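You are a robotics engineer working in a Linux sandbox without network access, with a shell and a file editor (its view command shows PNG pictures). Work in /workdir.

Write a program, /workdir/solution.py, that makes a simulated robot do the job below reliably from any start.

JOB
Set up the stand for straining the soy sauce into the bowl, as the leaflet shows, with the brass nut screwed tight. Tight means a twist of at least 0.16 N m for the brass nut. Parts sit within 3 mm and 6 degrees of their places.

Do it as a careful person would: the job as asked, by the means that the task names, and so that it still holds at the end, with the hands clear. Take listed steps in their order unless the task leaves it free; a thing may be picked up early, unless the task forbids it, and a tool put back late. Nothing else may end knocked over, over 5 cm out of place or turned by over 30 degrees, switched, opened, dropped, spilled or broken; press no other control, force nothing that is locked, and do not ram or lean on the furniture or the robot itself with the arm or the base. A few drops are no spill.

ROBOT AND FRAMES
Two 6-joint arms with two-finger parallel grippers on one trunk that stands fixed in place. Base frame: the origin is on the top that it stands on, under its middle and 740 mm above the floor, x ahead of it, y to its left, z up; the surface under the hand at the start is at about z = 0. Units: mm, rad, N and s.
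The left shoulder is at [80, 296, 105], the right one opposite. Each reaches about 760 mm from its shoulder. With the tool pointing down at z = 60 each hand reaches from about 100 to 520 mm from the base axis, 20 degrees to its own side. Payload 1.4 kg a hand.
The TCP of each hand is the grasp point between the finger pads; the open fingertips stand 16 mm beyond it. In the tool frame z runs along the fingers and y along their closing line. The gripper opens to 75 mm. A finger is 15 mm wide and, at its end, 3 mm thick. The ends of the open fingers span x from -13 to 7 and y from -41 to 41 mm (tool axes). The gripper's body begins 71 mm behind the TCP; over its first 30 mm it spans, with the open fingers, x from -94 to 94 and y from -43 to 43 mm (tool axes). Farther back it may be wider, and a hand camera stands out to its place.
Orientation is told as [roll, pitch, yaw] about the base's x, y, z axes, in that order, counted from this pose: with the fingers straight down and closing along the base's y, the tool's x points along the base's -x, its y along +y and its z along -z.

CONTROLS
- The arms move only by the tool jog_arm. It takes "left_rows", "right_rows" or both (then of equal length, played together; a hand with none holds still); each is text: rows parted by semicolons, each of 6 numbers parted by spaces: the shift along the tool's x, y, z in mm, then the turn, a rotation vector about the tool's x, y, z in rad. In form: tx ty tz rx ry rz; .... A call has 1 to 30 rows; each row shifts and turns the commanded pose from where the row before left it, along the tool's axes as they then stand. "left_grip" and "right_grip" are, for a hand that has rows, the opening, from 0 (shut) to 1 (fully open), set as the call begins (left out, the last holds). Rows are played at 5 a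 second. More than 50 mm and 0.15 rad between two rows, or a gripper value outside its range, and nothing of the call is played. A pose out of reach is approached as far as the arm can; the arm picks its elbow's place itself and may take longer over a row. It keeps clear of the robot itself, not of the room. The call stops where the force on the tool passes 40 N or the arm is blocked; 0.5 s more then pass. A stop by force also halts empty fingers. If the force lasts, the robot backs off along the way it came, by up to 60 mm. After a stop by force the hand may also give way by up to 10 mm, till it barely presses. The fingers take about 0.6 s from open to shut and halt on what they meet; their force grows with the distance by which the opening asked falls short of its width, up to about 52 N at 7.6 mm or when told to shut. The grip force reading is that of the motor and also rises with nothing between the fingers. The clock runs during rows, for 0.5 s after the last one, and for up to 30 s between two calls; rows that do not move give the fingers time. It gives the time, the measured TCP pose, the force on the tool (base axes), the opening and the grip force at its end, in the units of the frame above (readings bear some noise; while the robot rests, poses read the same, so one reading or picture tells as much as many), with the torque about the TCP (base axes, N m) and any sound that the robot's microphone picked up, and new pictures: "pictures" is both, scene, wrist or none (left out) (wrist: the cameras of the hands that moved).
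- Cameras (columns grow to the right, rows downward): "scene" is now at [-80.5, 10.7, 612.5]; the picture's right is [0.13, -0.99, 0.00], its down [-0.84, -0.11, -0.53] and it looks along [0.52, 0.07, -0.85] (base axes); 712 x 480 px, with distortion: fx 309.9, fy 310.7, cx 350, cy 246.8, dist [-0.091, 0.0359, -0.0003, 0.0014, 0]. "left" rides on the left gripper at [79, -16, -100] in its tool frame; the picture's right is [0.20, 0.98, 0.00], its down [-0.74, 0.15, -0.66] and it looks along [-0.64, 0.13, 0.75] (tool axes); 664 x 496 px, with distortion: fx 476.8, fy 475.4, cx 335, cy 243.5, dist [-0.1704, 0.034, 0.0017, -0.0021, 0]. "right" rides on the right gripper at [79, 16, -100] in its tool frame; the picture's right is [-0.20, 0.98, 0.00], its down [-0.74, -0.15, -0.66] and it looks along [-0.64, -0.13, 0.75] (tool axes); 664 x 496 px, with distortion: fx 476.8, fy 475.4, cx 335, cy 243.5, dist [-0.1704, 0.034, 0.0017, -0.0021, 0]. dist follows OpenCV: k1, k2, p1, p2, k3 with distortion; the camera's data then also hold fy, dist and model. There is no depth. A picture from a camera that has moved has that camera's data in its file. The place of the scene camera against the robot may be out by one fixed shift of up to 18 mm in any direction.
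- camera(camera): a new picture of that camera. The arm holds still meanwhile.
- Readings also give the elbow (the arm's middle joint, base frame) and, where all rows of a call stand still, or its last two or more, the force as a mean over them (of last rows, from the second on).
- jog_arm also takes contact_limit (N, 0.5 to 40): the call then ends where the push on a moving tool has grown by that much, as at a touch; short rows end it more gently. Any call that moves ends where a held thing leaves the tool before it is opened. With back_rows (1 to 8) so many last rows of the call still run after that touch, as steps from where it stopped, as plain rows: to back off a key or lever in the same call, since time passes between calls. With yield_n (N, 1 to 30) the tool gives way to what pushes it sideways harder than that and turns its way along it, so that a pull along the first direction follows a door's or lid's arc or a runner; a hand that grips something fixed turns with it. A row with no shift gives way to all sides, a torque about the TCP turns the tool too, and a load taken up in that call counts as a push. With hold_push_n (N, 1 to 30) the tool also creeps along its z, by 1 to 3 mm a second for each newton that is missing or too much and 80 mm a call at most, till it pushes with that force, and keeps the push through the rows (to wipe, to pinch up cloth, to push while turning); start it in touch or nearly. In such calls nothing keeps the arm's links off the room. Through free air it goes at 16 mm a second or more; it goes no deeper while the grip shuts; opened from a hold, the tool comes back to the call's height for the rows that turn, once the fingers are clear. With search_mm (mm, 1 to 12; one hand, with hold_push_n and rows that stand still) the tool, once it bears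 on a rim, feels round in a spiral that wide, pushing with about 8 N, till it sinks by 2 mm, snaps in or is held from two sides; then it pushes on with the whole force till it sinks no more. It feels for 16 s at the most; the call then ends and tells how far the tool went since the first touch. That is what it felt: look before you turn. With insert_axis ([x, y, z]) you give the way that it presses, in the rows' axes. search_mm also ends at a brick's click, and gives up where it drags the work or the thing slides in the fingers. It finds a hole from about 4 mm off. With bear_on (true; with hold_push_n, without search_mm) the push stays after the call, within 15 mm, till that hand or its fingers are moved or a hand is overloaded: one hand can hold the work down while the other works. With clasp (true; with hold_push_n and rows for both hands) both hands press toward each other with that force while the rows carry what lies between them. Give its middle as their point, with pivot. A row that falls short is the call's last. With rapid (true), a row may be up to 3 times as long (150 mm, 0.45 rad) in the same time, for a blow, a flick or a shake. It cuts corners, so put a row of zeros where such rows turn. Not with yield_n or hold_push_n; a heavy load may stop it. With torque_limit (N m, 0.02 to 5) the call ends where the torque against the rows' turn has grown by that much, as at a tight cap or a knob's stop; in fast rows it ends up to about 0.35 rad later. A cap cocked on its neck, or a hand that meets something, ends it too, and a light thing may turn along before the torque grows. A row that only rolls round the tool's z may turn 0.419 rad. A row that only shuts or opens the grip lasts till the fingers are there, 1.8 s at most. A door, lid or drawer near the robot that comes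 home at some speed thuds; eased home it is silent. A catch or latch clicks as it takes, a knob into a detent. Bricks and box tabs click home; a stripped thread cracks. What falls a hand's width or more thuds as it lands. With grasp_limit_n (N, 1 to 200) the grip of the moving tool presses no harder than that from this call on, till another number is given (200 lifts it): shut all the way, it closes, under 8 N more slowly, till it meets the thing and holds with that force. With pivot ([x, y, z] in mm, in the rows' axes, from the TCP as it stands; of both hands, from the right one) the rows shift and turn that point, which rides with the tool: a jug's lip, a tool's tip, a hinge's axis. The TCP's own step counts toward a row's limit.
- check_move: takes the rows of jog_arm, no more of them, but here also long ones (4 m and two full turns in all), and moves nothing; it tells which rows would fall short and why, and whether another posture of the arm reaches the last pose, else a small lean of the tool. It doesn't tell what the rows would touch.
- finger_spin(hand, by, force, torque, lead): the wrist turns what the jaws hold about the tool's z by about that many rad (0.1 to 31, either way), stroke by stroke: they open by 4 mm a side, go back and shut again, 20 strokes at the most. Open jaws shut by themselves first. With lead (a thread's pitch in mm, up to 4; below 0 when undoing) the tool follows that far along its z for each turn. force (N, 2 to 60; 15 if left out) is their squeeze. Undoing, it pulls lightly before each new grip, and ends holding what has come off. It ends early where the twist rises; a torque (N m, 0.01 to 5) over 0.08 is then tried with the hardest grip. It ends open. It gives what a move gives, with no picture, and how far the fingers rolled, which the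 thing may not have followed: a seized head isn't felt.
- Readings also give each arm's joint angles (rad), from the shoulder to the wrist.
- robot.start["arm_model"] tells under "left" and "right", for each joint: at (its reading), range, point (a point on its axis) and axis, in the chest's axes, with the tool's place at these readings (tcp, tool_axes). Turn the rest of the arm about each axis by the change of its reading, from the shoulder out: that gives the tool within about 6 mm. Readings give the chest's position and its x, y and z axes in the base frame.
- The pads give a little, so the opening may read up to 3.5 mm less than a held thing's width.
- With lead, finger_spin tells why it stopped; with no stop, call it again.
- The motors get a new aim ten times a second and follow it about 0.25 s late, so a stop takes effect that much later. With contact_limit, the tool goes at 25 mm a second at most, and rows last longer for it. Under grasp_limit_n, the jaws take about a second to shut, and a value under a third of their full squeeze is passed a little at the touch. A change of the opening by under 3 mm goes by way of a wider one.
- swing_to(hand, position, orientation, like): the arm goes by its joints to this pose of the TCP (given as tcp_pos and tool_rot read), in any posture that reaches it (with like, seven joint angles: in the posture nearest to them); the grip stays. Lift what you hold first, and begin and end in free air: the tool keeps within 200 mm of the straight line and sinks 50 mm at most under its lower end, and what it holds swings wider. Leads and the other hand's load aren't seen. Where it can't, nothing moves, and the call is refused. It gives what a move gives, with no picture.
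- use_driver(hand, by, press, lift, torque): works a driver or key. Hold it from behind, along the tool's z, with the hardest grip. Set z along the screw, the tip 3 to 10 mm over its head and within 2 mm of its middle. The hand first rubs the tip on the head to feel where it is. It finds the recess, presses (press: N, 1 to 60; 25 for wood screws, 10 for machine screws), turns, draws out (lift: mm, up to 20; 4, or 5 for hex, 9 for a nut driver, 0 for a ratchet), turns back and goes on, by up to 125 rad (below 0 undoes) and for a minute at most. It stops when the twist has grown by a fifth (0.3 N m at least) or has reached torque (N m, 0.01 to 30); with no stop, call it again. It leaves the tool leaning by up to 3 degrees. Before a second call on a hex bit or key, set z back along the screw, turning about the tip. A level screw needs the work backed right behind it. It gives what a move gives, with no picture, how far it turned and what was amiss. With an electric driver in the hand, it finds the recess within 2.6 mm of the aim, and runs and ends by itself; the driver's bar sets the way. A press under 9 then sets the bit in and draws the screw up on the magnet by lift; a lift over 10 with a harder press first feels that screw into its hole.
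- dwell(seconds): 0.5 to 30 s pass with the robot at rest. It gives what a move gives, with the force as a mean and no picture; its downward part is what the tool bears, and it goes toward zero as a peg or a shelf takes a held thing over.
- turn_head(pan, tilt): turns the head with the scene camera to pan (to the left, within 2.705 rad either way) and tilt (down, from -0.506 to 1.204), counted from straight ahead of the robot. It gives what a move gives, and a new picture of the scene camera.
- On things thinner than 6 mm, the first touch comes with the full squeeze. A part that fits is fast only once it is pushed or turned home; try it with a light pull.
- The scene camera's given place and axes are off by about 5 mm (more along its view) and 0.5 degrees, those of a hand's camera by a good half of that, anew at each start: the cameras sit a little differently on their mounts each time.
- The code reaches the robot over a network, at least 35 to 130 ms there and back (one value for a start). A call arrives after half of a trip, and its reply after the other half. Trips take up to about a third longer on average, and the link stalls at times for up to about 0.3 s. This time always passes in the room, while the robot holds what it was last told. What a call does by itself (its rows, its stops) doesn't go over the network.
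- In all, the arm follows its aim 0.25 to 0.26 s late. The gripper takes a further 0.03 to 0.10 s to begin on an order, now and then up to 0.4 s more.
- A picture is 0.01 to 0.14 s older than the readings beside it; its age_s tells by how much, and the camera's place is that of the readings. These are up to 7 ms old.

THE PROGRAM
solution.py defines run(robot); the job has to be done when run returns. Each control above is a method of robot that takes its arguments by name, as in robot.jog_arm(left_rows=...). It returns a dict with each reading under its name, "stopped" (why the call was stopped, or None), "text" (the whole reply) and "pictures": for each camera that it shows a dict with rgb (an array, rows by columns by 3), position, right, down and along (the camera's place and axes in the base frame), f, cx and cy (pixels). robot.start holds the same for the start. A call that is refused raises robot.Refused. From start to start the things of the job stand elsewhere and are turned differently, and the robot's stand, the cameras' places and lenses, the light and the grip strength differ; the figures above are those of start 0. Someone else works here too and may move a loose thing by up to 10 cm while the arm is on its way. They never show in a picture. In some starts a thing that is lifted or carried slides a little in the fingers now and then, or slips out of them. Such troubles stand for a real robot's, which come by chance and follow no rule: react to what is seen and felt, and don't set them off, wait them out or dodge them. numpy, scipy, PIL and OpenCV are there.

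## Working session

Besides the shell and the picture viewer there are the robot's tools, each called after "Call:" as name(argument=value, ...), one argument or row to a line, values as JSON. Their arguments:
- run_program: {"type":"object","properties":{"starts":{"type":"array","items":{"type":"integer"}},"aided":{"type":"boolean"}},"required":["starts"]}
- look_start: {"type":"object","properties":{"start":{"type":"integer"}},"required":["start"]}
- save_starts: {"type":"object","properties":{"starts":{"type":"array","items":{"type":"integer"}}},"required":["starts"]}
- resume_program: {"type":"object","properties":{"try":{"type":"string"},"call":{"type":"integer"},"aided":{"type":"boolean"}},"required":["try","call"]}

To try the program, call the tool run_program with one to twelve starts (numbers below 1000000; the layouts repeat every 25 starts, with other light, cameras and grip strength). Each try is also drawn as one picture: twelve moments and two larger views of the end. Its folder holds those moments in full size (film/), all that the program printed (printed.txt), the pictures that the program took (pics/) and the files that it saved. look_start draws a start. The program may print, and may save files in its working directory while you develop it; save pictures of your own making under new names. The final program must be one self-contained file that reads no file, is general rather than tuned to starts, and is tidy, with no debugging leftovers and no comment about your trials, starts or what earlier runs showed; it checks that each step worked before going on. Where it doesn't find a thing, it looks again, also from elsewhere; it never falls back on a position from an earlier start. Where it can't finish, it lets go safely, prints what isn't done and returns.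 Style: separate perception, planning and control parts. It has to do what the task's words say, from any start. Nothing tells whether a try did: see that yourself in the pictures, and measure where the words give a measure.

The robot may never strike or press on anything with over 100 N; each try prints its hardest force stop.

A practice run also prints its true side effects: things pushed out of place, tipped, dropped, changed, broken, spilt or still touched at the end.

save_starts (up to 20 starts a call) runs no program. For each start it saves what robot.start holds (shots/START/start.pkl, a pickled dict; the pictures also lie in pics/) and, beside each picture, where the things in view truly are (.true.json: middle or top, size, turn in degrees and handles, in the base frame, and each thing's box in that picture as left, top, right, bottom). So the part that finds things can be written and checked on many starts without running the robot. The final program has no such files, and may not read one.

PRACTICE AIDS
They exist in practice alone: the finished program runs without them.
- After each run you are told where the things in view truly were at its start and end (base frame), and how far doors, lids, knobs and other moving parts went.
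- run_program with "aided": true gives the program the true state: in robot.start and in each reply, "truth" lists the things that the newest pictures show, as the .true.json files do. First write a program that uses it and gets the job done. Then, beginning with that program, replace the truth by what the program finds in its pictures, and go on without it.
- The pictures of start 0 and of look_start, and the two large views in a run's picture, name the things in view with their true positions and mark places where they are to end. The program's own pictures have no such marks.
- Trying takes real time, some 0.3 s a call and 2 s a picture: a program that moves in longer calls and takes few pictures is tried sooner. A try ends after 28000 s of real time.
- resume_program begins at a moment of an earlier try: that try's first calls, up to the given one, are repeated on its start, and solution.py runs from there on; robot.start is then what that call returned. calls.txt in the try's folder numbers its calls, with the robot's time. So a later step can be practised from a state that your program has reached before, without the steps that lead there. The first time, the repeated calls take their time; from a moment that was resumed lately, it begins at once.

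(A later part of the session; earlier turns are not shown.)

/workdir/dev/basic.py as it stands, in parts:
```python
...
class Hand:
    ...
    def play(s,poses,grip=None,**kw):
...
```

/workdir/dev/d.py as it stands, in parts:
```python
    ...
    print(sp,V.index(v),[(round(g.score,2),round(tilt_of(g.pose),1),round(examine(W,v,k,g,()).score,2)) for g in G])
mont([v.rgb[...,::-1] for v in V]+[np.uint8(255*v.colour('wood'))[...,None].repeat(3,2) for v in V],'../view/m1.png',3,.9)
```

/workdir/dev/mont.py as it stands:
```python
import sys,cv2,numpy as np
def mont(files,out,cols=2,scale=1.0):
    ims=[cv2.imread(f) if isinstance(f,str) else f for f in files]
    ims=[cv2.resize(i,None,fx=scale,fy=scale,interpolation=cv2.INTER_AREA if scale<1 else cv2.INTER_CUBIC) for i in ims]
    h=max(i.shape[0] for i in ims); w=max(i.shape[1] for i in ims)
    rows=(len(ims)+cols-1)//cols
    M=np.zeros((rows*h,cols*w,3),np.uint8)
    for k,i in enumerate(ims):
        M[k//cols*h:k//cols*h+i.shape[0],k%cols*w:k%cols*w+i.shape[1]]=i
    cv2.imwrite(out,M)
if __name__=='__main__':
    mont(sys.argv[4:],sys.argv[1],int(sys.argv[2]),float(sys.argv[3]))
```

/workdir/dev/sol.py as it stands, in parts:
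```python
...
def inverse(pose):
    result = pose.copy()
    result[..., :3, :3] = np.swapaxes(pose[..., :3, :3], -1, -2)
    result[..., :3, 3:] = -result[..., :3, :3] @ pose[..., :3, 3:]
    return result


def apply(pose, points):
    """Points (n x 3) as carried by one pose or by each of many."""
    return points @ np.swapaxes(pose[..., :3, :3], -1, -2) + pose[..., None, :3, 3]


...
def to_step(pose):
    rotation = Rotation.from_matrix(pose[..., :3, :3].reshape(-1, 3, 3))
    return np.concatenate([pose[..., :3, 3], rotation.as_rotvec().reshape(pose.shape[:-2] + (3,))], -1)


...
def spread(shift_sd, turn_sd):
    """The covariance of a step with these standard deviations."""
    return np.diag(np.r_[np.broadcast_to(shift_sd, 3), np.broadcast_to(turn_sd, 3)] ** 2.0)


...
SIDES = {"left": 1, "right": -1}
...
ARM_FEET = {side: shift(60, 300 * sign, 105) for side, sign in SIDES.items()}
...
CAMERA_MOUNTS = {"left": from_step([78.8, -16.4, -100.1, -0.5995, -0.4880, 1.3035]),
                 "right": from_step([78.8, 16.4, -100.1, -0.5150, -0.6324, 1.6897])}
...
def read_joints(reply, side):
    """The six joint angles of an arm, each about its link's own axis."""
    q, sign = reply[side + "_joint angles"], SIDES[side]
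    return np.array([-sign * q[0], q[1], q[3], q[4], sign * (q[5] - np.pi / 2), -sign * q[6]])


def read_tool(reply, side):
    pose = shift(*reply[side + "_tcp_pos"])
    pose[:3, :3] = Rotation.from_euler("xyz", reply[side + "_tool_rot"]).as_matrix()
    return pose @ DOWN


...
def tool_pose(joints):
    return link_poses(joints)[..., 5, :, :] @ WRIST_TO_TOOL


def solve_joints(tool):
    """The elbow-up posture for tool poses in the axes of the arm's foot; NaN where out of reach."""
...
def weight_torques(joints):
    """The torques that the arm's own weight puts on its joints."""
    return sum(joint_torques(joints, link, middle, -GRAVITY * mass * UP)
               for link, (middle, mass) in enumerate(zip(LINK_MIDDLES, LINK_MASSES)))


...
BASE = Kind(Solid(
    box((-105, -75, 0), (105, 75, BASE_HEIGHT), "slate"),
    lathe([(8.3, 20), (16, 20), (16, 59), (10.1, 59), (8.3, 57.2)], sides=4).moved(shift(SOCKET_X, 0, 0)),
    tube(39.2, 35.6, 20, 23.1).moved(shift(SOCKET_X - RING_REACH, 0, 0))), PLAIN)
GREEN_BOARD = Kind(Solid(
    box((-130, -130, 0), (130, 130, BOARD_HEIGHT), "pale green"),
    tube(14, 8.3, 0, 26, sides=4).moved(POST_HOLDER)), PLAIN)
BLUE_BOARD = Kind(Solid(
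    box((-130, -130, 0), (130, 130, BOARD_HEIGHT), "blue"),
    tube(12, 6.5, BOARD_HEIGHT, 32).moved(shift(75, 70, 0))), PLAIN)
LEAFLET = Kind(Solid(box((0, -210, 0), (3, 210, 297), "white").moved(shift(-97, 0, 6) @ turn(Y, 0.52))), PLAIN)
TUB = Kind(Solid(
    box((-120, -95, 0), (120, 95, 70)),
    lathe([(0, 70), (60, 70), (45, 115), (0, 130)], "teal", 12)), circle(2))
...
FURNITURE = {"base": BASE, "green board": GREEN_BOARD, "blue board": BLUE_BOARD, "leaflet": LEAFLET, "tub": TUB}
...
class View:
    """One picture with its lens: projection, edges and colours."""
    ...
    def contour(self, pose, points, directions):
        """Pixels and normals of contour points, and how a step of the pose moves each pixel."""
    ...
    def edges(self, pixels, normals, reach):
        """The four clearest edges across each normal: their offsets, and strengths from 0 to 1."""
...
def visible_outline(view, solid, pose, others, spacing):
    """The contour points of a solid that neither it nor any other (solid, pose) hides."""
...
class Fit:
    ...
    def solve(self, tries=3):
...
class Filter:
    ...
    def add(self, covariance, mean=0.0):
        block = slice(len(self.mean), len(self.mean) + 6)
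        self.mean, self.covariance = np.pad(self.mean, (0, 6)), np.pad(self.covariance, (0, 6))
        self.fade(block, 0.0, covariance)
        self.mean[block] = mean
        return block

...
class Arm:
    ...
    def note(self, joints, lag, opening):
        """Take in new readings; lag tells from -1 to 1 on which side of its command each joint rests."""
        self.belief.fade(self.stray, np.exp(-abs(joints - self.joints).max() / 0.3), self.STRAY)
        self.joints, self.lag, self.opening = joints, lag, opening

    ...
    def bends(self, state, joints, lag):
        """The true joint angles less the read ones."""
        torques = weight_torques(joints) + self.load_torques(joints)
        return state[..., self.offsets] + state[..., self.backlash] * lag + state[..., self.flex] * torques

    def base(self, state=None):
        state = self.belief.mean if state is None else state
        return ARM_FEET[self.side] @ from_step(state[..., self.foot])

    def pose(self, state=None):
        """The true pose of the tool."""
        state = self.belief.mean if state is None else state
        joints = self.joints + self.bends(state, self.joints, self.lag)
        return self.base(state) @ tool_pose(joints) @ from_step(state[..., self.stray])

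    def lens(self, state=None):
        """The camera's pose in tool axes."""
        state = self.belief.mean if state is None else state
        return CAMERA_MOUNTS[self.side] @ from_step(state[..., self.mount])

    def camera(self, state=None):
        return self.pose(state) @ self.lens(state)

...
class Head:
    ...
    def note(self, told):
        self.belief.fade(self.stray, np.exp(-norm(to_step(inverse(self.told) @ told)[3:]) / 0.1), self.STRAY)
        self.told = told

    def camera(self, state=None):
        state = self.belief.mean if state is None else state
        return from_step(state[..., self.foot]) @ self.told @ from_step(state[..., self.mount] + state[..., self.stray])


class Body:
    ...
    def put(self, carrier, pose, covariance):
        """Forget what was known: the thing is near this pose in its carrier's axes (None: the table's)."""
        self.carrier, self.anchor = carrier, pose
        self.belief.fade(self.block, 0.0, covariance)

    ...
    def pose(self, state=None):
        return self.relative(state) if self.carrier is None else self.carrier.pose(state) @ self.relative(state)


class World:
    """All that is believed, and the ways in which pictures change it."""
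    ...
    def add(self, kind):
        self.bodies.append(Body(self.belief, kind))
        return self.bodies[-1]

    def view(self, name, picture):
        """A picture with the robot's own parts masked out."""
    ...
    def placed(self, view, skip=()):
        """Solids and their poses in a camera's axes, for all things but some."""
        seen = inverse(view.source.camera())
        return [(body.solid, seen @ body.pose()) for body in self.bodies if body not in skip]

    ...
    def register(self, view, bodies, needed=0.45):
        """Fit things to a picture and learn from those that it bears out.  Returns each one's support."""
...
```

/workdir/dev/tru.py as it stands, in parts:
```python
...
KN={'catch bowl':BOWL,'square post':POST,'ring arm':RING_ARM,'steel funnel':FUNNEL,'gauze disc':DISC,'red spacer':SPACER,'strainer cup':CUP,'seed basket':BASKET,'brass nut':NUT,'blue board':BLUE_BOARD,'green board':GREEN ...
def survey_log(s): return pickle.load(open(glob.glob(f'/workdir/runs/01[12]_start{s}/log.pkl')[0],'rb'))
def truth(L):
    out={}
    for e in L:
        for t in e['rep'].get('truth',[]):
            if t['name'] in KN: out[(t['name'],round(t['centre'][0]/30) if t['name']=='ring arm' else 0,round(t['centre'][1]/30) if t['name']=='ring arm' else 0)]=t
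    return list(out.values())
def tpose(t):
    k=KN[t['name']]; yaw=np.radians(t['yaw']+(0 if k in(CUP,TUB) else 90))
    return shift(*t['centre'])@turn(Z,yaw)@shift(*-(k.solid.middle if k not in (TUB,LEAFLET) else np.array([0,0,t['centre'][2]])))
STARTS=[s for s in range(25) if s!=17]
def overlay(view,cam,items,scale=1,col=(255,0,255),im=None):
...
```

```bash
cd /workdir/dev && cat > t_play.py <<'EOF'
from tru import *
import sys
from scipy.optimize import least_squares
def load(f):
    out=[]
    with open(f,'rb') as h:
        while True:
            try: out.append(pickle.load(h))
            except EOFError: return out
s=sys.argv[1]
L=load(f'/workdir/runs/014_start{s}/play.pkl')
W=World()
for t in truth(survey_log(0)):
    k=KN[t['name']]; b=W.add(k); b.name=t['name']; b.true=tpose(t)
    sd=spread((2,2,.3),(.002,.002,.01)) if k in FURNITURE.values() else spread((3,3,3),(.06,.06,.1))
    if k in (LEAFLET,): sd=spread((8,8,2),(.01,.02,.03))
    b.put(None,b.true,sd); b.trusted=k in (BASE,GREEN_BOARD,BLUE_BOARD,LEAFLET)
A=W.arms['right']
for sd in SIDES: W.arms[sd].note(read_joints(L[0]['rep'],sd),np.zeros(6),75)
v=W.view('right',L[0]['pic']); print(W.register(v,[b for b in W.bodies if b.trusted]))
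for b in W.bodies:
    if not b.trusted and b.kind is not TUB:
        for b,x in W.register(v,[b],.55).items(): b.trusted=x>.55; print(b.name,x)
cv2.imwrite('../view/m1.png',overlay(v,A.camera(),[(b.solid,b.pose()) for b in W.bodies]))
# relative camera motion by dense feature tracking on the fitted scene
g0=cv2.cvtColor(L[0]['pic']['rgb'],cv2.COLOR_RGB2GRAY)
cam0=A.camera(); bodies=[b for b in W.bodies if b.trusted]
P=[]
for b in bodies:
    p,_=visible_outline(v,b.solid,inverse(cam0)@b.pose(),W.placed(v,[b]),4); P.append(apply(b.pose(),p))
P=np.vstack(P)
res=[]
q0=L[0]['q']; true0=q0+A.bends(W.belief.mean,q0,0)
def cam(q): return A.base()@tool_pose(q)@A.lens()
Pw=apply(cam(true0)@inverse(cam0),P)
items=[(b.solid,cam(true0)@inverse(cam0)@b.pose()) for b in bodies]
for e in L:
    v=W.view('right',e['pic']); dq=e['q']-q0
    # optimise joint deviations
    x=np.zeros(6); out=[]
    for s_,M in items:
        c=inverse(cam(true0+dq))@M; out.append(visible_outline(v,s_,c,[(a,inverse(cam(true0+dq))@m) for a,m in items if a is not s_],4))
    for width in (5,3,2,1.2,.8,.7):
        H=np.eye(6)/.01**2; g=-x/.01**2
        for (s_,M),o in zip(items,out):
            if len(o[0])<5: continue
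            c=inverse(cam(true0+dq+x))@M
            J=to_step(inverse(c)@inverse(cam(true0+dq+x+1e-5*np.eye(6)))@M).T/1e-5
            px,n,mo=v.contour(c,*o); sl=(mo*n[...,None]).sum(1)@J
            of,st=v.edges(px,n,int(2.5*width+2)); lk=st*np.exp(-.5*(of/width)**2); sh=lk/(lk.sum(1,keepdims=True)+.15)
            H+=sl.T@(sl*sh.sum(1)[:,None])/(width)**2; g+=sl.T@(sh*of).sum(1)/width**2
        x=x+np.linalg.solve(H,g)
    res.append(np.r_[e['k'],(e['cmd']-q0)*1e3,dq*1e3,x*1e3])
res=np.array(res); np.save(f'/tmp/play{s}.npy',res)
np.set_printoptions(precision=1)
print(weight_torques(q0))
for r in res: print(f'{r[0]:4.0f}',r[7:13],r[13:])
EOF
python3 t_play.py 0
```

```text
{<sol.Body object at 0x7f5c0a5eec60>: np.float64(0.8827995477265619), <sol.Body object at 0x7f5c0a5eee40>: np.float64(0.7139731180200116), <sol.Body object at 0x7f5c0a5e6eb0>: np.float64(0.7239967276209416), <sol.Body object at 0x7f5c09cbf450>: np.float64(0.9115649640818975)}
steel funnel 0.7321095239321141
red spacer 0.7586555582793486
ring arm 0.8589401181296945
[ 0.   7.8  5.2  0.6  0.  -0. ]
 -12 [0. 0. 0. 0. 0. 0.] [-0.2  0.2 -0.4  0.3  0.2 -0.2]
  -8 [3. 0. 0. 3. 0. 0.] [-0.1 -0.2 -0.   0.9  0.1  0. ]
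  -4 [ 5.  0.  0. 14.  0.  0.] [ 0.   0.  -0.3  1.  -0.  -0.1]
   0 [10.  0.  0. 22.  0.  0.] [ 0.8 -0.4  0.2  1.2  0.  -0.2]
   4 [19.  0.  0. 31.  0.  0.] [ 0.  -0.7  0.6 -1.2 -0.3  0.1]
   8 [23.  0.  0. 38.  0.  0.] [ 0.  -0.7  0.4  0.1  0.1 -0.6]
  12 [24.  0.  0. 47.  0.  0.] [ 1.1 -0.7  0.5 -0.2 -0.6  0.1]
  16 [28.  0.  0. 56.  0. -1.] [ 0.6 -0.9  0.5  0.5 -0.1  0.3]
  20 [35.  0.  0. 63.  0. -1.] [ 0.4 -0.9  0.5 -1.  -0.4  0.6]
  16 [35.  0.  0. 68.  0.  0.] [ 0.5 -1.   0.7 -0.1 -0.5 -0.4]
  12 [33.  0.  0. 66.  0.  0.] [ 2.7 -1.   0.6  2.  -0.6 -0.3]
   8 [31.  0.  0. 66.  0. -1.] [ 4.4 -0.9  0.3  2.1 -0.3  0.3]
   4 [30.  0.  0. 59.  0.  0.] [ 5.4 -1.1  0.6  1.6 -0.3 -0.4]
   0 [26.  0.  0. 50.  0.  0.] [ 6.7 -1.1  0.7  1.9 -0.1 -0.5]
  -4 [23.  0.  0. 42.  0.  0.] [ 6.7 -0.9  0.2  1.9  0.1 -0.6]
  -8 [19.  0.  0. 35.  0.  0.] [ 6.  -1.   0.6  1.   0.1 -0.5]
 -12 [12.  0.  0. 26.  0.  0.] [ 6.1 -1.   0.6  1.2  0.1 -0.4]
 -16 [ 9.  0.  0. 17.  0.  0.] [ 6.2 -1.1  0.9  0.4  0.4 -0.6]
 -20 [3. 0. 0. 7. 0. 0.] [ 7.  -0.6  0.3  1.4  0.4 -0.5]
 -16 [5. 0. 0. 7. 0. 0.] [ 4.9 -0.9  0.8  0.3  0.4 -0.6]
 -12 [7. 0. 0. 7. 0. 0.] [ 2.6 -0.7  0.5  0.6  0.7 -1. ]
  -8 [9. 0. 0. 7. 2. 0.] [ 0.8 -1.   1.   0.5 -1.5 -0.7]
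  -4 [10. -2.  1.  8.  0.  0.] [ 0.2  0.9  0.3  0.2  0.3 -0.3]
   0 [14. -2.  1. 24.  0.  0.] [-0.   0.4  1.  -0.8 -0.  -0.3]
   4 [17. -2.  1. 26.  0.  0.] [-0.6  0.5  0.7  0.   0.  -0.3]
   8 [21. -2.  1. 36.  0.  0.] [-1.7  0.9  0.   0.9  0.  -0.4]
 -12 [ 19. -42.   1.  38. -33.   0.] [ 2.5 -3.4 -0.8  2.9 -2.1 -1.5]
  -8 [ 19. -33.   1.  38. -22.  -1.] [ 2.9 -1.1 -0.8  2.9 -1.8 -0.2]
  -4 [ 19. -23.   0.  38. -13.   0.] [ 3.2 -1.7  0.8  2.4 -2.9 -0.9]
   0 [ 21. -23.   1.  38. -10.   0.] [ 1.2 -1.3 -0.9  2.9 -0.5 -1. ]
   4 [ 21. -14.   1.  38.   0.   0.] [ 1.4 -2.4  0.1  2.2 -1.6 -0.9]
   8 [21. -7.  1. 38.  7.  0.] [ 1.8 -1.4  0.1  2.3 -1.5 -0.4]
  12 [21.  2.  1. 38. 14.  0.] [ 2.1 -2.6  0.7  1.9 -1.2 -0.1]
  16 [21. 11.  1. 40. 23.  0.] [ 2.1 -1.7  1.  -0.4 -1.9 -0.3]
  20 [21. 14.  1. 40. 32.  0.] [ 2.3 -1.4  0.6  0.  -3.  -0.2]
  16 [19. 14.  1. 38. 32.  0.] [ 4.2 -1.4  0.9  1.7 -1.7 -0.3]
  12 [19. 14.  1. 40. 32.  0.] [ 4.  -1.1  0.5  0.1 -1.6 -0.4]
   8 [19. 14.  1. 40. 28.  0.] [ 4.3 -1.1  0.5  0.1  1.1 -0.1]
   4 [19. 12.  1. 38. 27.  0.] [ 4.   0.6  0.8  1.7  1.2 -0.6]
   0 [19. 12.  0. 38. 14.  0.] [ 4.2  0.3  2.2  1.4  1.2 -0.2]
  -4 [21. 12.  0. 38.  2.  0.] [ 2.2  0.5  1.4  1.9  0.5 -0. ]
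  -8 [21.  4.  0. 38. -3. -1.] [1.9 0.3 1.9 1.4 0.2 0.6]
 -12 [19. -2.  0. 38. -8. -1.] [3.6 1.5 1.3 1.9 0.8 0.2]
 -16 [ 19.  -7.   0.  38. -19.  -1.] [3.6 0.8 1.2 1.9 3.2 0.3]
 -20 [ 21. -14.   0.  38. -29.  -1.] [1.5 1.2 1.  1.8 1.3 0.3]
 -16 [ 21. -14.   0.  38. -29.   0.] [ 1.4  0.9  1.1  1.7  1.2 -0.9]
 -12 [ 19. -12.   0.  38. -27.   0.] [ 3.2 -1.   0.7  1.9 -0.7 -1.2]
  -8 [ 19. -12.   0.  38. -22.   0.] [ 3.5 -1.3  1.2  1.7 -1.7 -0.8]
  -4 [ 21. -12.   0.  38. -17.  -1.] [ 1.6 -1.   0.6  2.1 -1.6  0.2]
   0 [ 19. -12.   0.  38.  -8.   0.] [ 3.8 -1.1  0.7  2.1 -1.6 -0.6]
   4 [ 19. -12.   0.  38.   2.  -1.] [ 3.6 -1.4  1.4  1.5 -0.9  0.1]
   8 [19. -5.  0. 38. 11.  0.] [ 3.8 -1.9  0.8  2.  -2.8 -0.7]
 -12 [ 19.  -7. -32.  38.   7. -42.] [ 3.5  0.6 -0.6  2.9  2.  -1.7]
  -8 [ 19.  -7. -23.  38.   7. -33.] [ 3.4  0.4 -0.7  2.3  2.  -1.7]
  -4 [ 21.  -7. -16.  38.   7. -22.] [ 1.5  0.1  0.6  1.8  1.8 -3.5]
   0 [ 19.  -5. -11.  38.   7. -15.] [ 3.8 -1.9  0.4  1.8  1.5 -2.1]
   4 [21. -5. -2. 38.  7. -7.] [ 1.8 -2.1  0.7  1.7  1.3 -1.2]
   8 [21. -5.  3. 38.  7.  0.] [ 1.9 -1.8 -1.   2.1  1.2 -0.5]
  12 [21. -5. 14. 38.  7.  9.] [ 2.1 -1.8  1.   1.7  0.9 -1.5]
  16 [21. -5. 15. 38.  7. 18.] [ 2.3 -2.   0.5  1.6  0.8 -2.1]
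  20 [21. -5. 28. 38.  7. 26.] [ 2.2 -1.7  0.6  1.6  0.8 -1.3]
  16 [19. -5. 28. 38.  7. 26.] [ 4.1 -1.6  0.7  1.6  0.8 -0.6]
  12 [19. -5. 28. 38.  7. 26.] [ 4.1 -1.6  0.5  1.7  0.8 -0.5]
   8 [21. -5. 28. 38.  7. 25.] [ 2.2 -1.7  0.5  1.4  0.7  0.5]
   4 [19. -5. 24. 38.  7. 18.] [ 4.1 -1.6  1.5  1.6  0.7 -0.1]
   0 [21. -5. 19. 38.  7. 13.] [ 2.  -1.5  1.8  1.7  0.9  0.2]
  -4 [21. -5.  7. 38.  7.  6.] [ 2.  -1.6  1.2  1.7  1.  -0.6]
  -8 [19. -5.  3. 38.  9. -5.] [ 4.1 -1.7  1.3  1.5 -1.1  1.3]
 -12 [ 19.  -5.   3.  38.   7. -12.] [ 3.9 -1.5  0.3  1.7  1.1  0.5]
 -16 [ 19.  -5. -16.  38.   7. -21.] [ 3.7 -1.4  1.   1.9  1.4  1.8]
 -20 [ 21.  -5. -27.  38.   7. -29.] [ 1.4 -1.2  0.2  2.1  1.7  0.8]
 -16 [ 21.  -5. -27.  38.   7. -31.] [ 1.4 -1.3  0.2  2.   1.7 -0.9]
 -12 [ 21.  -5. -27.  38.   7. -29.] [ 1.5 -1.1  0.1  2.2  1.6 -2.8]
  -8 [ 21.  -5. -27.  38.   7. -26.] [ 1.4 -1.4  0.9  1.7  1.6 -1.9]
  -4 [ 19.  -5. -11.  38.   7. -22.] [ 4.1 -1.3  0.9  1.8  0.8 -1.9]
   0 [ 21.  -5. -11.  38.   7. -14.] [ 1.6 -1.3  1.1  1.7  1.3 -1.5]
   4 [21. -5. -4. 38.  7. -7.] [ 2.1 -1.6  1.7  1.3  0.8 -0.6]
   8 [21. -5.  1. 38.  7.  2.] [ 2.1 -1.3  0.6  1.5  0.7 -2.6]
```

```bash
cd /workdir/dev && cat > t_play2.py <<'EOF'
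from tru import *
from t_play_load import load
import sys
s=sys.argv[1]
L=load(f'/workdir/runs/014_start{s}/play.pkl'); res=np.load(f'/tmp/play{s}.npy')
np.set_printoptions(precision=1)
print({k:v for k,v in L[5]['rep'].items() if k.startswith('right')},{k:v for k,v in L[5]['pic'].items() if k!='rgb'})
def q_of(e): return solve_joints(inverse(ARM_FEET['right'])@read_tool(e['rep'],'right'))
def q_cam(e): return solve_joints(inverse(ARM_FEET['right'])@View(e['pic']).told_pose@inverse(CAMERA_MOUNTS['right']))
q0=q_of(L[0]); qc=q_cam(L[0])
for e,r in zip(L,res):
    j=np.nonzero(e['d'])[0]
    print(f"{e['k']:4d}",'cmd',r[1:7][j],'read',r[7:13][j],'tool',((q_of(e)-q0)*1e3)[j],'cam',((q_cam(e)-qc)*1e3)[j],'true',(r[7:13]+r[13:])[j], 'J1',r[7],round((q_of(e)-q0)[0]*1e3,1))
EOF
sed -n '/^def load/,/EOFError/p' t_play.py > t_play_load.py; sed -i '1i import pickle' t_play_load.py; python3 t_play2.py 0
```

```text
{'right_tcp_pos': [299.5, -39.5, 169.1], 'right_tool_rot': [-0.001, -0.196, 0.752], 'right_force': [2.5, 1.0, 0.3], 'right_moment': [0.04, -0.01, 0.01], 'right_gripper_width': 75.0, 'right_gripper_force': 0.1, 'right_joint angles': [0.826, 0.328, 0.0, 1.25, 1.37, 1.587, 0.073], 'right_elbow': [130.4, -223.2, 353.4], "right joints allow a turn about the tool's z of": [2.094, -2.094]} {'position': array([216.6, -93.9, 251.8]), 'right': array([-0.5,  0.9,  0. ]), 'down': array([0.5, 0.3, 0.8]), 'along': array([ 0.7,  0.4, -0.6]), 'f': 476.8, 'cx': 335.0, 'cy': 243.5, 'fy': 475.4, 'dist': array([-0.2,  0. ,  0. , -0. ,  0. ]), 'model': 'radial', 'age_s': 0.087}
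 -12 cmd [ 8.3 11.1] read [0. 0.] tool [0. 0.] cam [0. 0.] true [-0.2  0.3] J1 0.0 0.0
  -8 cmd [12.3 19.1] read [3. 3.] tool [3.3 2.5] cam [3.  1.4] true [2.9 3.9] J1 3.0000000000000027 3.3
  -4 cmd [16.3 27.1] read [ 5. 14.] tool [ 4.8 12.7] cam [ 5.4 11. ] true [ 5. 15.] J1 5.000000000000004 4.8
   0 cmd [20.3 35.1] read [10. 22.] tool [11.1 22. ] cam [11.3 20.5] true [10.8 23.2] J1 9.999999999999897 11.1
   4 cmd [24.3 43.1] read [19. 31.] tool [18.1 32.1] cam [17.8 30. ] true [19.  29.8] J1 18.999999999999908 18.1
   8 cmd [28.3 51.1] read [23. 38.] tool [22.8 35.3] cam [23.4 35.4] true [23.  38.1] J1 22.999999999999908 22.8
  12 cmd [32.3 59.1] read [24. 47.] tool [25.4 43.9] cam [24.7 44.8] true [25.1 46.8] J1 23.99999999999991 25.4
  16 cmd [36.3 67.1] read [28. 56.] tool [29.1 56. ] cam [28.6 53.8] true [28.6 56.5] J1 27.999999999999915 29.1
  20 cmd [40.3 75.1] read [35. 63.] tool [35.1 62.2] cam [35.4 62.2] true [35.4 62. ] J1 34.99999999999992 35.1
  16 cmd [36.3 67.1] read [35. 68.] tool [34.2 65.7] cam [34.1 64.5] true [35.5 67.9] J1 34.99999999999992 34.2
  12 cmd [32.3 59.1] read [33. 66.] tool [33.1 65.7] cam [32.6 64.1] true [35.7 68. ] J1 32.999999999999915 33.1
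   8 cmd [28.3 51.1] read [31. 66.] tool [31.4 65. ] cam [30.7 64.1] true [35.4 68.1] J1 30.999999999999915 31.4
   4 cmd [24.3 43.1] read [30. 59.] tool [29.4 58.1] cam [28.3 57. ] true [35.4 60.6] J1 29.999999999999915 29.4
   0 cmd [20.3 35.1] read [26. 50.] tool [26.8 49.8] cam [25.6 49.5] true [32.7 51.9] J1 25.99999999999991 26.8
  -4 cmd [16.3 27.1] read [23. 42.] tool [23.4 42.1] cam [23.3 40.9] true [29.7 43.9] J1 22.999999999999908 23.4
  -8 cmd [12.3 19.1] read [19. 35.] tool [18.1 34.1] cam [19.5 32.8] true [25. 36.] J1 18.999999999999908 18.1
 -12 cmd [ 8.3 11.1] read [12. 26.] tool [12.4 25. ] cam [11.5 24.1] true [18.1 27.2] J1 11.9999999999999 12.4
 -16 cmd [4.3 3.1] read [ 9. 17.] tool [ 9.1 12.9] cam [ 8.9 13.7] true [15.2 17.4] J1 9.000000000000007 9.1
 -20 cmd [ 0.3 -4.9] read [3. 7.] tool [4.3 6.2] cam [3.7 5.5] true [10.   8.4] J1 3.0000000000000027 4.3
 -16 cmd [4.3 3.1] read [5. 7.] tool [5.2 3.8] cam [4.5 5.1] true [9.9 7.3] J1 5.000000000000004 5.2
 -12 cmd [ 8.3 11.1] read [7. 7.] tool [6.7 6. ] cam [7.2 4. ] true [9.6 7.6] J1 7.000000000000006 6.7
  -8 cmd [12.3 19.1] read [9. 7.] tool [8.1 5.9] cam [8.1 4.7] true [9.8 7.5] J1 9.000000000000007 8.1
  -4 cmd [16.3 27.1] read [10.  8.] tool [9.7 5.1] cam [10.7  6.5] true [10.2  8.2] J1 9.999999999999897 9.7
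   0 cmd [20.3 35.1] read [14. 24.] tool [14.  21.7] cam [13.8 21.3] true [14.  23.2] J1 13.9999999999999 14.0
   4 cmd [24.3 43.1] read [17. 26.] tool [17.  25.2] cam [16.7 24.3] true [16.4 26. ] J1 16.999999999999904 17.0
   8 cmd [28.3 51.1] read [21. 36.] tool [20.6 37.5] cam [21.  34.8] true [19.3 36.9] J1 20.999999999999908 20.6
 -12 cmd [-25.4 -22.3] read [-42. -33.] tool [-43.5 -32.9] cam [-41.1 -32.7] true [-45.4 -35.1] J1 18.999999999999908 19.3
  -8 cmd [-18.4 -14.3] read [-33. -22.] tool [-34.6 -24.5] cam [-33.  -22.4] true [-34.1 -23.8] J1 18.999999999999908 19.9
  -4 cmd [-11.3  -6.3] read [-23. -13.] tool [-24.2 -15. ] cam [-23.4 -14. ] true [-24.7 -15.9] J1 18.999999999999908 19.6
   0 cmd [-4.3  1.7] read [-23. -10.] tool [-24.8  -9.4] cam [-23.2  -9. ] true [-24.3 -10.5] J1 20.999999999999908 20.9
   4 cmd [2.8 9.7] read [-14.   0.] tool [-17.1  -0.1] cam [-14.1   0.1] true [-16.4  -1.6] J1 20.999999999999908 20.1
   8 cmd [ 9.8 17.7] read [-7.  7.] tool [-8.2  7.7] cam [-7.   7.3] true [-8.4  5.5] J1 20.999999999999908 19.6
  12 cmd [16.8 25.7] read [ 2. 14.] tool [ 0.2 15.2] cam [ 1.4 15. ] true [-0.6 12.8] J1 20.999999999999908 20.4
  16 cmd [23.9 33.7] read [11. 23.] tool [10.  22.9] cam [10.6 23.6] true [ 9.3 21.1] J1 20.999999999999908 20.3
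  20 cmd [30.9 41.7] read [14. 32.] tool [13.2 30.1] cam [14.4 31.4] true [12.6 29. ] J1 20.999999999999908 20.8
  16 cmd [23.9 33.7] read [14. 32.] tool [13.4 31. ] cam [14.1 32.1] true [12.6 30.3] J1 18.999999999999908 19.3
  12 cmd [16.8 25.7] read [14. 32.] tool [13.5 30. ] cam [13.9 31.1] true [12.9 30.4] J1 18.999999999999908 19.0
   8 cmd [ 9.8 17.7] read [14. 28.] tool [13.4 28.2] cam [13.5 28.1] true [12.9 29.1] J1 18.999999999999908 19.8
   4 cmd [2.8 9.7] read [12. 27.] tool [11.6 27. ] cam [13.3 25.7] true [12.6 28.2] J1 18.999999999999908 18.1
   0 cmd [-4.3  1.7] read [12. 14.] tool [ 9.9 13.9] cam [13.  14.6] true [12.3 15.2] J1 18.999999999999908 20.3
  -4 cmd [-11.3  -6.3] read [12.  2.] tool [10.9  2.2] cam [11.5  1.7] true [12.5  2.5] J1 20.999999999999908 20.4
  -8 cmd [-18.4 -14.3] read [ 4. -3.] tool [ 2.6 -3.5] cam [ 3.6 -3.9] true [ 4.3 -2.8] J1 20.999999999999908 19.5
 -12 cmd [-25.4 -22.3] read [-2. -8.] tool [-1.8 -9.9] cam [-1.  -8.7] true [-0.5 -7.2] J1 18.999999999999908 19.7
 -16 cmd [-32.4 -30.3] read [ -7. -19.] tool [ -8.3 -18.3] cam [ -7.3 -20. ] true [ -6.2 -15.8] J1 18.999999999999908 19.3
 -20 cmd [-39.5 -38.3] read [-14. -29.] tool [-15.8 -30.1] cam [-14.5 -29.2] true [-12.8 -27.7] J1 20.999999999999908 20.0
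 -16 cmd [-32.4 -30.3] read [-14. -29.] tool [-13.7 -29.8] cam [-14.5 -29.1] true [-13.1 -27.8] J1 20.999999999999908 21.2
 -12 cmd [-25.4 -22.3] read [-12. -27.] tool [-12.2 -27.8] cam [-14.3 -27.2] true [-13.  -27.7] J1 18.999999999999908 19.4
  -8 cmd [-18.4 -14.3] read [-12. -22.] tool [-14.7 -23.2] cam [-13.8 -22.1] true [-13.3 -23.7] J1 18.999999999999908 19.2
  -4 cmd [-11.3  -6.3] read [-12. -17.] tool [-12.3 -16.8] cam [-12.6 -17.2] true [-13.  -18.6] J1 20.999999999999908 20.0
   0 cmd [-4.3  1.7] read [-12.  -8.] tool [-13.7  -7.8] cam [-11.8  -7.1] true [-13.1  -9.6] J1 18.999999999999908 19.8
   4 cmd [2.8 9.7] read [-12.   2.] tool [-12.2   1.2] cam [-11.4   2.7] true [-13.4   1.1] J1 18.999999999999908 20.2
   8 cmd [ 9.8 17.7] read [-5. 11.] tool [-5.7  9.9] cam [-5.9  9.8] true [-6.9  8.2] J1 18.999999999999908 19.2
 -12 cmd [-19.9 -25.2] read [-32. -42.] tool [-29.8 -42.2] cam [-31.8 -41.3] true [-32.6 -43.7] J1 18.999999999999908 19.6
  -8 cmd [-12.8 -17.2] read [-23. -33.] tool [-21.  -31.9] cam [-23.2 -32.8] true [-23.7 -34.7] J1 18.999999999999908 19.1
  -4 cmd [-5.8 -9.2] read [-16. -22.] tool [-12.9 -24.1] cam [-13.9 -23.2] true [-15.4 -25.5] J1 20.999999999999908 20.0
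   0 cmd [ 1.3 -1.2] read [-11. -15.] tool [ -7.7 -14. ] cam [ -8.8 -15.2] true [-10.6 -17.1] J1 18.999999999999908 19.3
   4 cmd [8.3 6.8] read [-2. -7.] tool [-1.6 -5.5] cam [-0.6 -5.5] true [-1.3 -8.2] J1 20.999999999999908 20.9
   8 cmd [15.3 14.8] read [3. 0.] tool [3.3 2. ] cam [4.1 1.1] true [ 2.  -0.5] J1 20.999999999999908 20.4
  12 cmd [22.4 22.8] read [14.  9.] tool [16.8  9.4] cam [14.6  9.1] true [15.   7.5] J1 20.999999999999908 20.9
  16 cmd [29.4 30.8] read [15. 18.] tool [16.2 17.4] cam [14.8 17.6] true [15.5 15.9] J1 20.999999999999908 20.0
  20 cmd [36.5 38.8] read [28. 26.] tool [31.7 27.7] cam [29.1 26.2] true [28.6 24.7] J1 20.999999999999908 21.1
  16 cmd [29.4 30.8] read [28. 26.] tool [32.4 27.2] cam [28.8 26.2] true [28.7 25.4] J1 18.999999999999908 19.7
  12 cmd [22.4 22.8] read [28. 26.] tool [31.9 25.5] cam [28.3 25.4] true [28.5 25.5] J1 18.999999999999908 19.9
   8 cmd [15.3 14.8] read [28. 25.] tool [30.1 26. ] cam [28.4 24.7] true [28.5 25.5] J1 20.999999999999908 21.5
   4 cmd [8.3 6.8] read [24. 18.] tool [26.4 17.2] cam [24.  16.7] true [25.5 17.9] J1 18.999999999999908 19.5
   0 cmd [ 1.3 -1.2] read [19. 13.] tool [24. 14.] cam [21.  11.8] true [20.8 13.2] J1 20.999999999999908 21.4
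  -4 cmd [-5.8 -9.2] read [7. 6.] tool [10.8  4.5] cam [6.3 4.5] true [8.2 5.4] J1 20.999999999999908 21.0
  -8 cmd [-12.8 -17.2] read [ 3. -5.] tool [ 3.5 -4.5] cam [ 3.7 -5.5] true [ 4.3 -3.7] J1 18.999999999999908 18.8
 -12 cmd [-19.9 -25.2] read [  3. -12.] tool [  3.7 -12.6] cam [  3.7 -12.5] true [  3.3 -11.5] J1 18.999999999999908 19.6
 -16 cmd [-26.9 -33.2] read [-16. -21.] tool [-10.6 -20.5] cam [-14.2 -20.8] true [-15.  -19.2] J1 18.999999999999908 18.7
 -20 cmd [-33.9 -41.2] read [-27. -29.] tool [-24.5 -28.5] cam [-24.9 -30. ] true [-26.8 -28.2] J1 20.999999999999908 20.6
 -16 cmd [-26.9 -33.2] read [-27. -31.] tool [-22.  -31.2] cam [-24.7 -31.5] true [-26.8 -31.9] J1 20.999999999999908 19.9
 -12 cmd [-19.9 -25.2] read [-27. -29.] tool [-24.1 -30.6] cam [-24.5 -30.6] true [-26.9 -31.8] J1 20.999999999999908 20.5
  -8 cmd [-12.8 -17.2] read [-27. -26.] tool [-22.6 -25.6] cam [-26.7 -25.5] true [-26.1 -27.9] J1 20.999999999999908 20.6
  -4 cmd [-5.8 -9.2] read [-11. -22.] tool [ -6.9 -21.7] cam [ -8.7 -21.9] true [-10.1 -23.9] J1 18.999999999999908 19.4
   0 cmd [ 1.3 -1.2] read [-11. -14.] tool [ -7.8 -12.2] cam [-10.3 -14. ] true [ -9.9 -15.5] J1 20.999999999999908 21.1
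   4 cmd [8.3 6.8] read [-4. -7.] tool [-0.2 -6.2] cam [-1.2 -5.6] true [-2.3 -7.6] J1 20.999999999999908 21.2
   8 cmd [15.3 14.8] read [1. 2.] tool [4.3 2.1] cam [4.7 1.6] true [ 1.6 -0.6] J1 20.999999999999908 20.6
```

```bash
cd /workdir && df -h . | tail -1; du -sh runs; ls runs/014_start0 | head; head -5 runs/014_start0/calls.txt; ls runs/014_start0/pics | head -4; cd dev; cat > t_rd.py <<'EOF'
from tru import *
E=[];M=[]
for s in STARTS:
    L=survey_log(s)
    for e in L[:4]:
        r=e['rep']
        for sd in SIDES:
            if sd+'_joint angles' in r:
                q=read_joints(r,sd); E.append(to_step(inverse(ARM_FEET[sd]@tool_pose(q))@read_tool(r,sd)))
                if e is L[2] and sd in r['pictures']: M.append(np.r_[SIDES[sd],to_step(inverse(read_tool(r,sd)@CAMERA_MOUNTS[sd])@View(r['pictures'][sd]).told_pose)*[1,1,1,1e3,1e3,1e3]])
E=np.array(E)*[1,1,1,1e3,1e3,1e3]; print(E.mean(0),E.std(0)); M=np.array(M); print(M[:6]); print(M[:,1:].std(0))
L=survey_log(3); mont([L[k]['rep']['pictures'][sd]['rgb'][...,::-1] for k in (2,3) for sd in SIDES],'../view/m1.png',2,.7)
EOF
python3 t_rd.py; cat fing.py | head -40
```

```text
/dev/vda        252G  2.4G   79G   3% /
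848M	runs
calls.txt
film
film.png
pics
play.pkl
printed.txt
solution.py
1 0.8 s swing_to
2 4.8 s jog_arm
3 5.5 s swing_to
4 9.3 s jog_arm
5 13.3 s jog_arm
000_left.json
000_left.png
000_right.json
000_right.png
[ 0.01 -0.05 -0.03  0.03  0.06  0.13] [0.29 0.21 0.26 1.12 1.22 0.79]
[[ 1.   -0.12 -0.38  0.51  1.41  0.16  2.9 ]
 [-1.   -0.48  0.74 -0.46  2.18 -0.38  1.32]
 [ 1.    0.07 -0.52  0.63  0.   -0.01  0.58]
 [-1.   -0.37  0.38 -0.68  0.28  0.97 -0.18]
 [ 1.   -0.13 -0.04 -0.16  0.02 -1.13 -0.05]
 [-1.    1.02 -0.52  0.28 -0.98 -2.24 -0.96]]
[0.6  0.43 0.46 1.06 1.06 1.21]
from vis import *
from mont import mont
import glob
# sections: z, xf, xb, yi_front, yi_back, yo
S0=np.array([[16,5.5,-5,0,0,2.2],[13,7,-8.5,0,0,3],[0,7,-19,0,0,5],[-12,7.3,-31,0.3,0,6.8],[-25,7.5,-46,1,0.5,12],[-38,7.6,-65,1.6,1,17.5],[-50,7.8,-92,2.3,2,22.5],[-62,8,-94,2.5,2,23.5]],float)
def loft(S,sg,w):
    V=np.array([[(xf,yf,z),(xf,yo,z),(xb,yo,z),(xb,yb,z)] for z,xf,xb,yf,yb,yo in S]).reshape(-1,3)
    F=[(0,1,2),(0,2,3)]; n=len(S)
    for i in range(n-1):
        for k in range(4):
            a,b=4*i+k,4*i+(k+1)%4; F+=[(a,a+4,b+4),(a,b+4,b)]
    e=4*n-4; F+=[(e,e+2,e+1),(e,e+3,e+2)]; F=np.array(F)
    V[:,1]=sg*(V[:,1]+w/2)
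    return V,F if sg>0 else F[:,::-1]
def hand(S,w): return Mesh([loft(S,1,w),loft(S,-1,w)])
def mount(side):
    s=SG[side]; R=np.array([[.202*s,.979,0],[-.74,.151*s,-.655],[-.641,.133*s,.756]]).T; U,_,Vt=np.linalg.svd(R); return T(U@Vt,(79,-16*s,-100))
if __name__=='__main__':
    G=[]; nom={s:[] for s in SG}
    for f in sorted(glob.glob('../runs/01[12]_start*/log.pkl')):
        L=pickle.load(open(f,'rb'))
        for s in SG:
            g=[]
            for e in L[2:4]:
                r=e['rep']; v=View(r['pictures'][s]); v.w=r[s+'_gripper_width']; del v.img
                v.img=np.sqrt(cv2.GaussianBlur(v.rgb.astype(np.float32),(0,0),0.7)+8)*16 ; v.img=v.img.astype(np.float16); g.append(v)
                nom[s].append(log6(inv(mount(s))@inv(T(rpy2R(r[s+'_tool_rot']),r[s+'_tcp_pos']))@v.nom))
            G.append([s,g,np.zeros(6)])
    for s in SG: print(s,np.mean(nom[s],0),np.std(nom[s],0))
    NM={s:mount(s)@exp6(np.mean(nom[s],0)) for s in SG}
    for s in SG: print(repr(np.round(NM[s],4)),Rot.from_matrix(NM[s][:3,:3]).as_rotvec().round(4).tolist())
    print([round(g[1][0].w,1) for g in G[:8]],[round(g[1][1].w,1) for g in G[:8]])
    S=S0.copy(); free=[(i,j) for i in range(len(S)) for j in range(6) if not(j==0 and i not in(0,1,3,6))]
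    sd=np.array([.2 if (i,j)==(0,0) else [2,1.5,6,1,1,2][j] for i,j in free]); nd=len(free)
    for sg in (8,6,4,3,2,2,1.5,1,1):
        H=np.diag(1/sd**2); b=-np.array([S[k]-S0[k] for k in free])/sd**2; loc=[]; tot=cnt=0
        base=hand(S,0); dV=[]
        for k in free:
            S2=S.copy(); S2[k]+=1; dV.append(np.vstack([loft(S2,1,0)[0],loft(S2,-1,0)[0]])-base.V)
        dV=np.array(dV); P6=np.diag(1/np.array([2,2,2,.005,.005,.005])**2)
```

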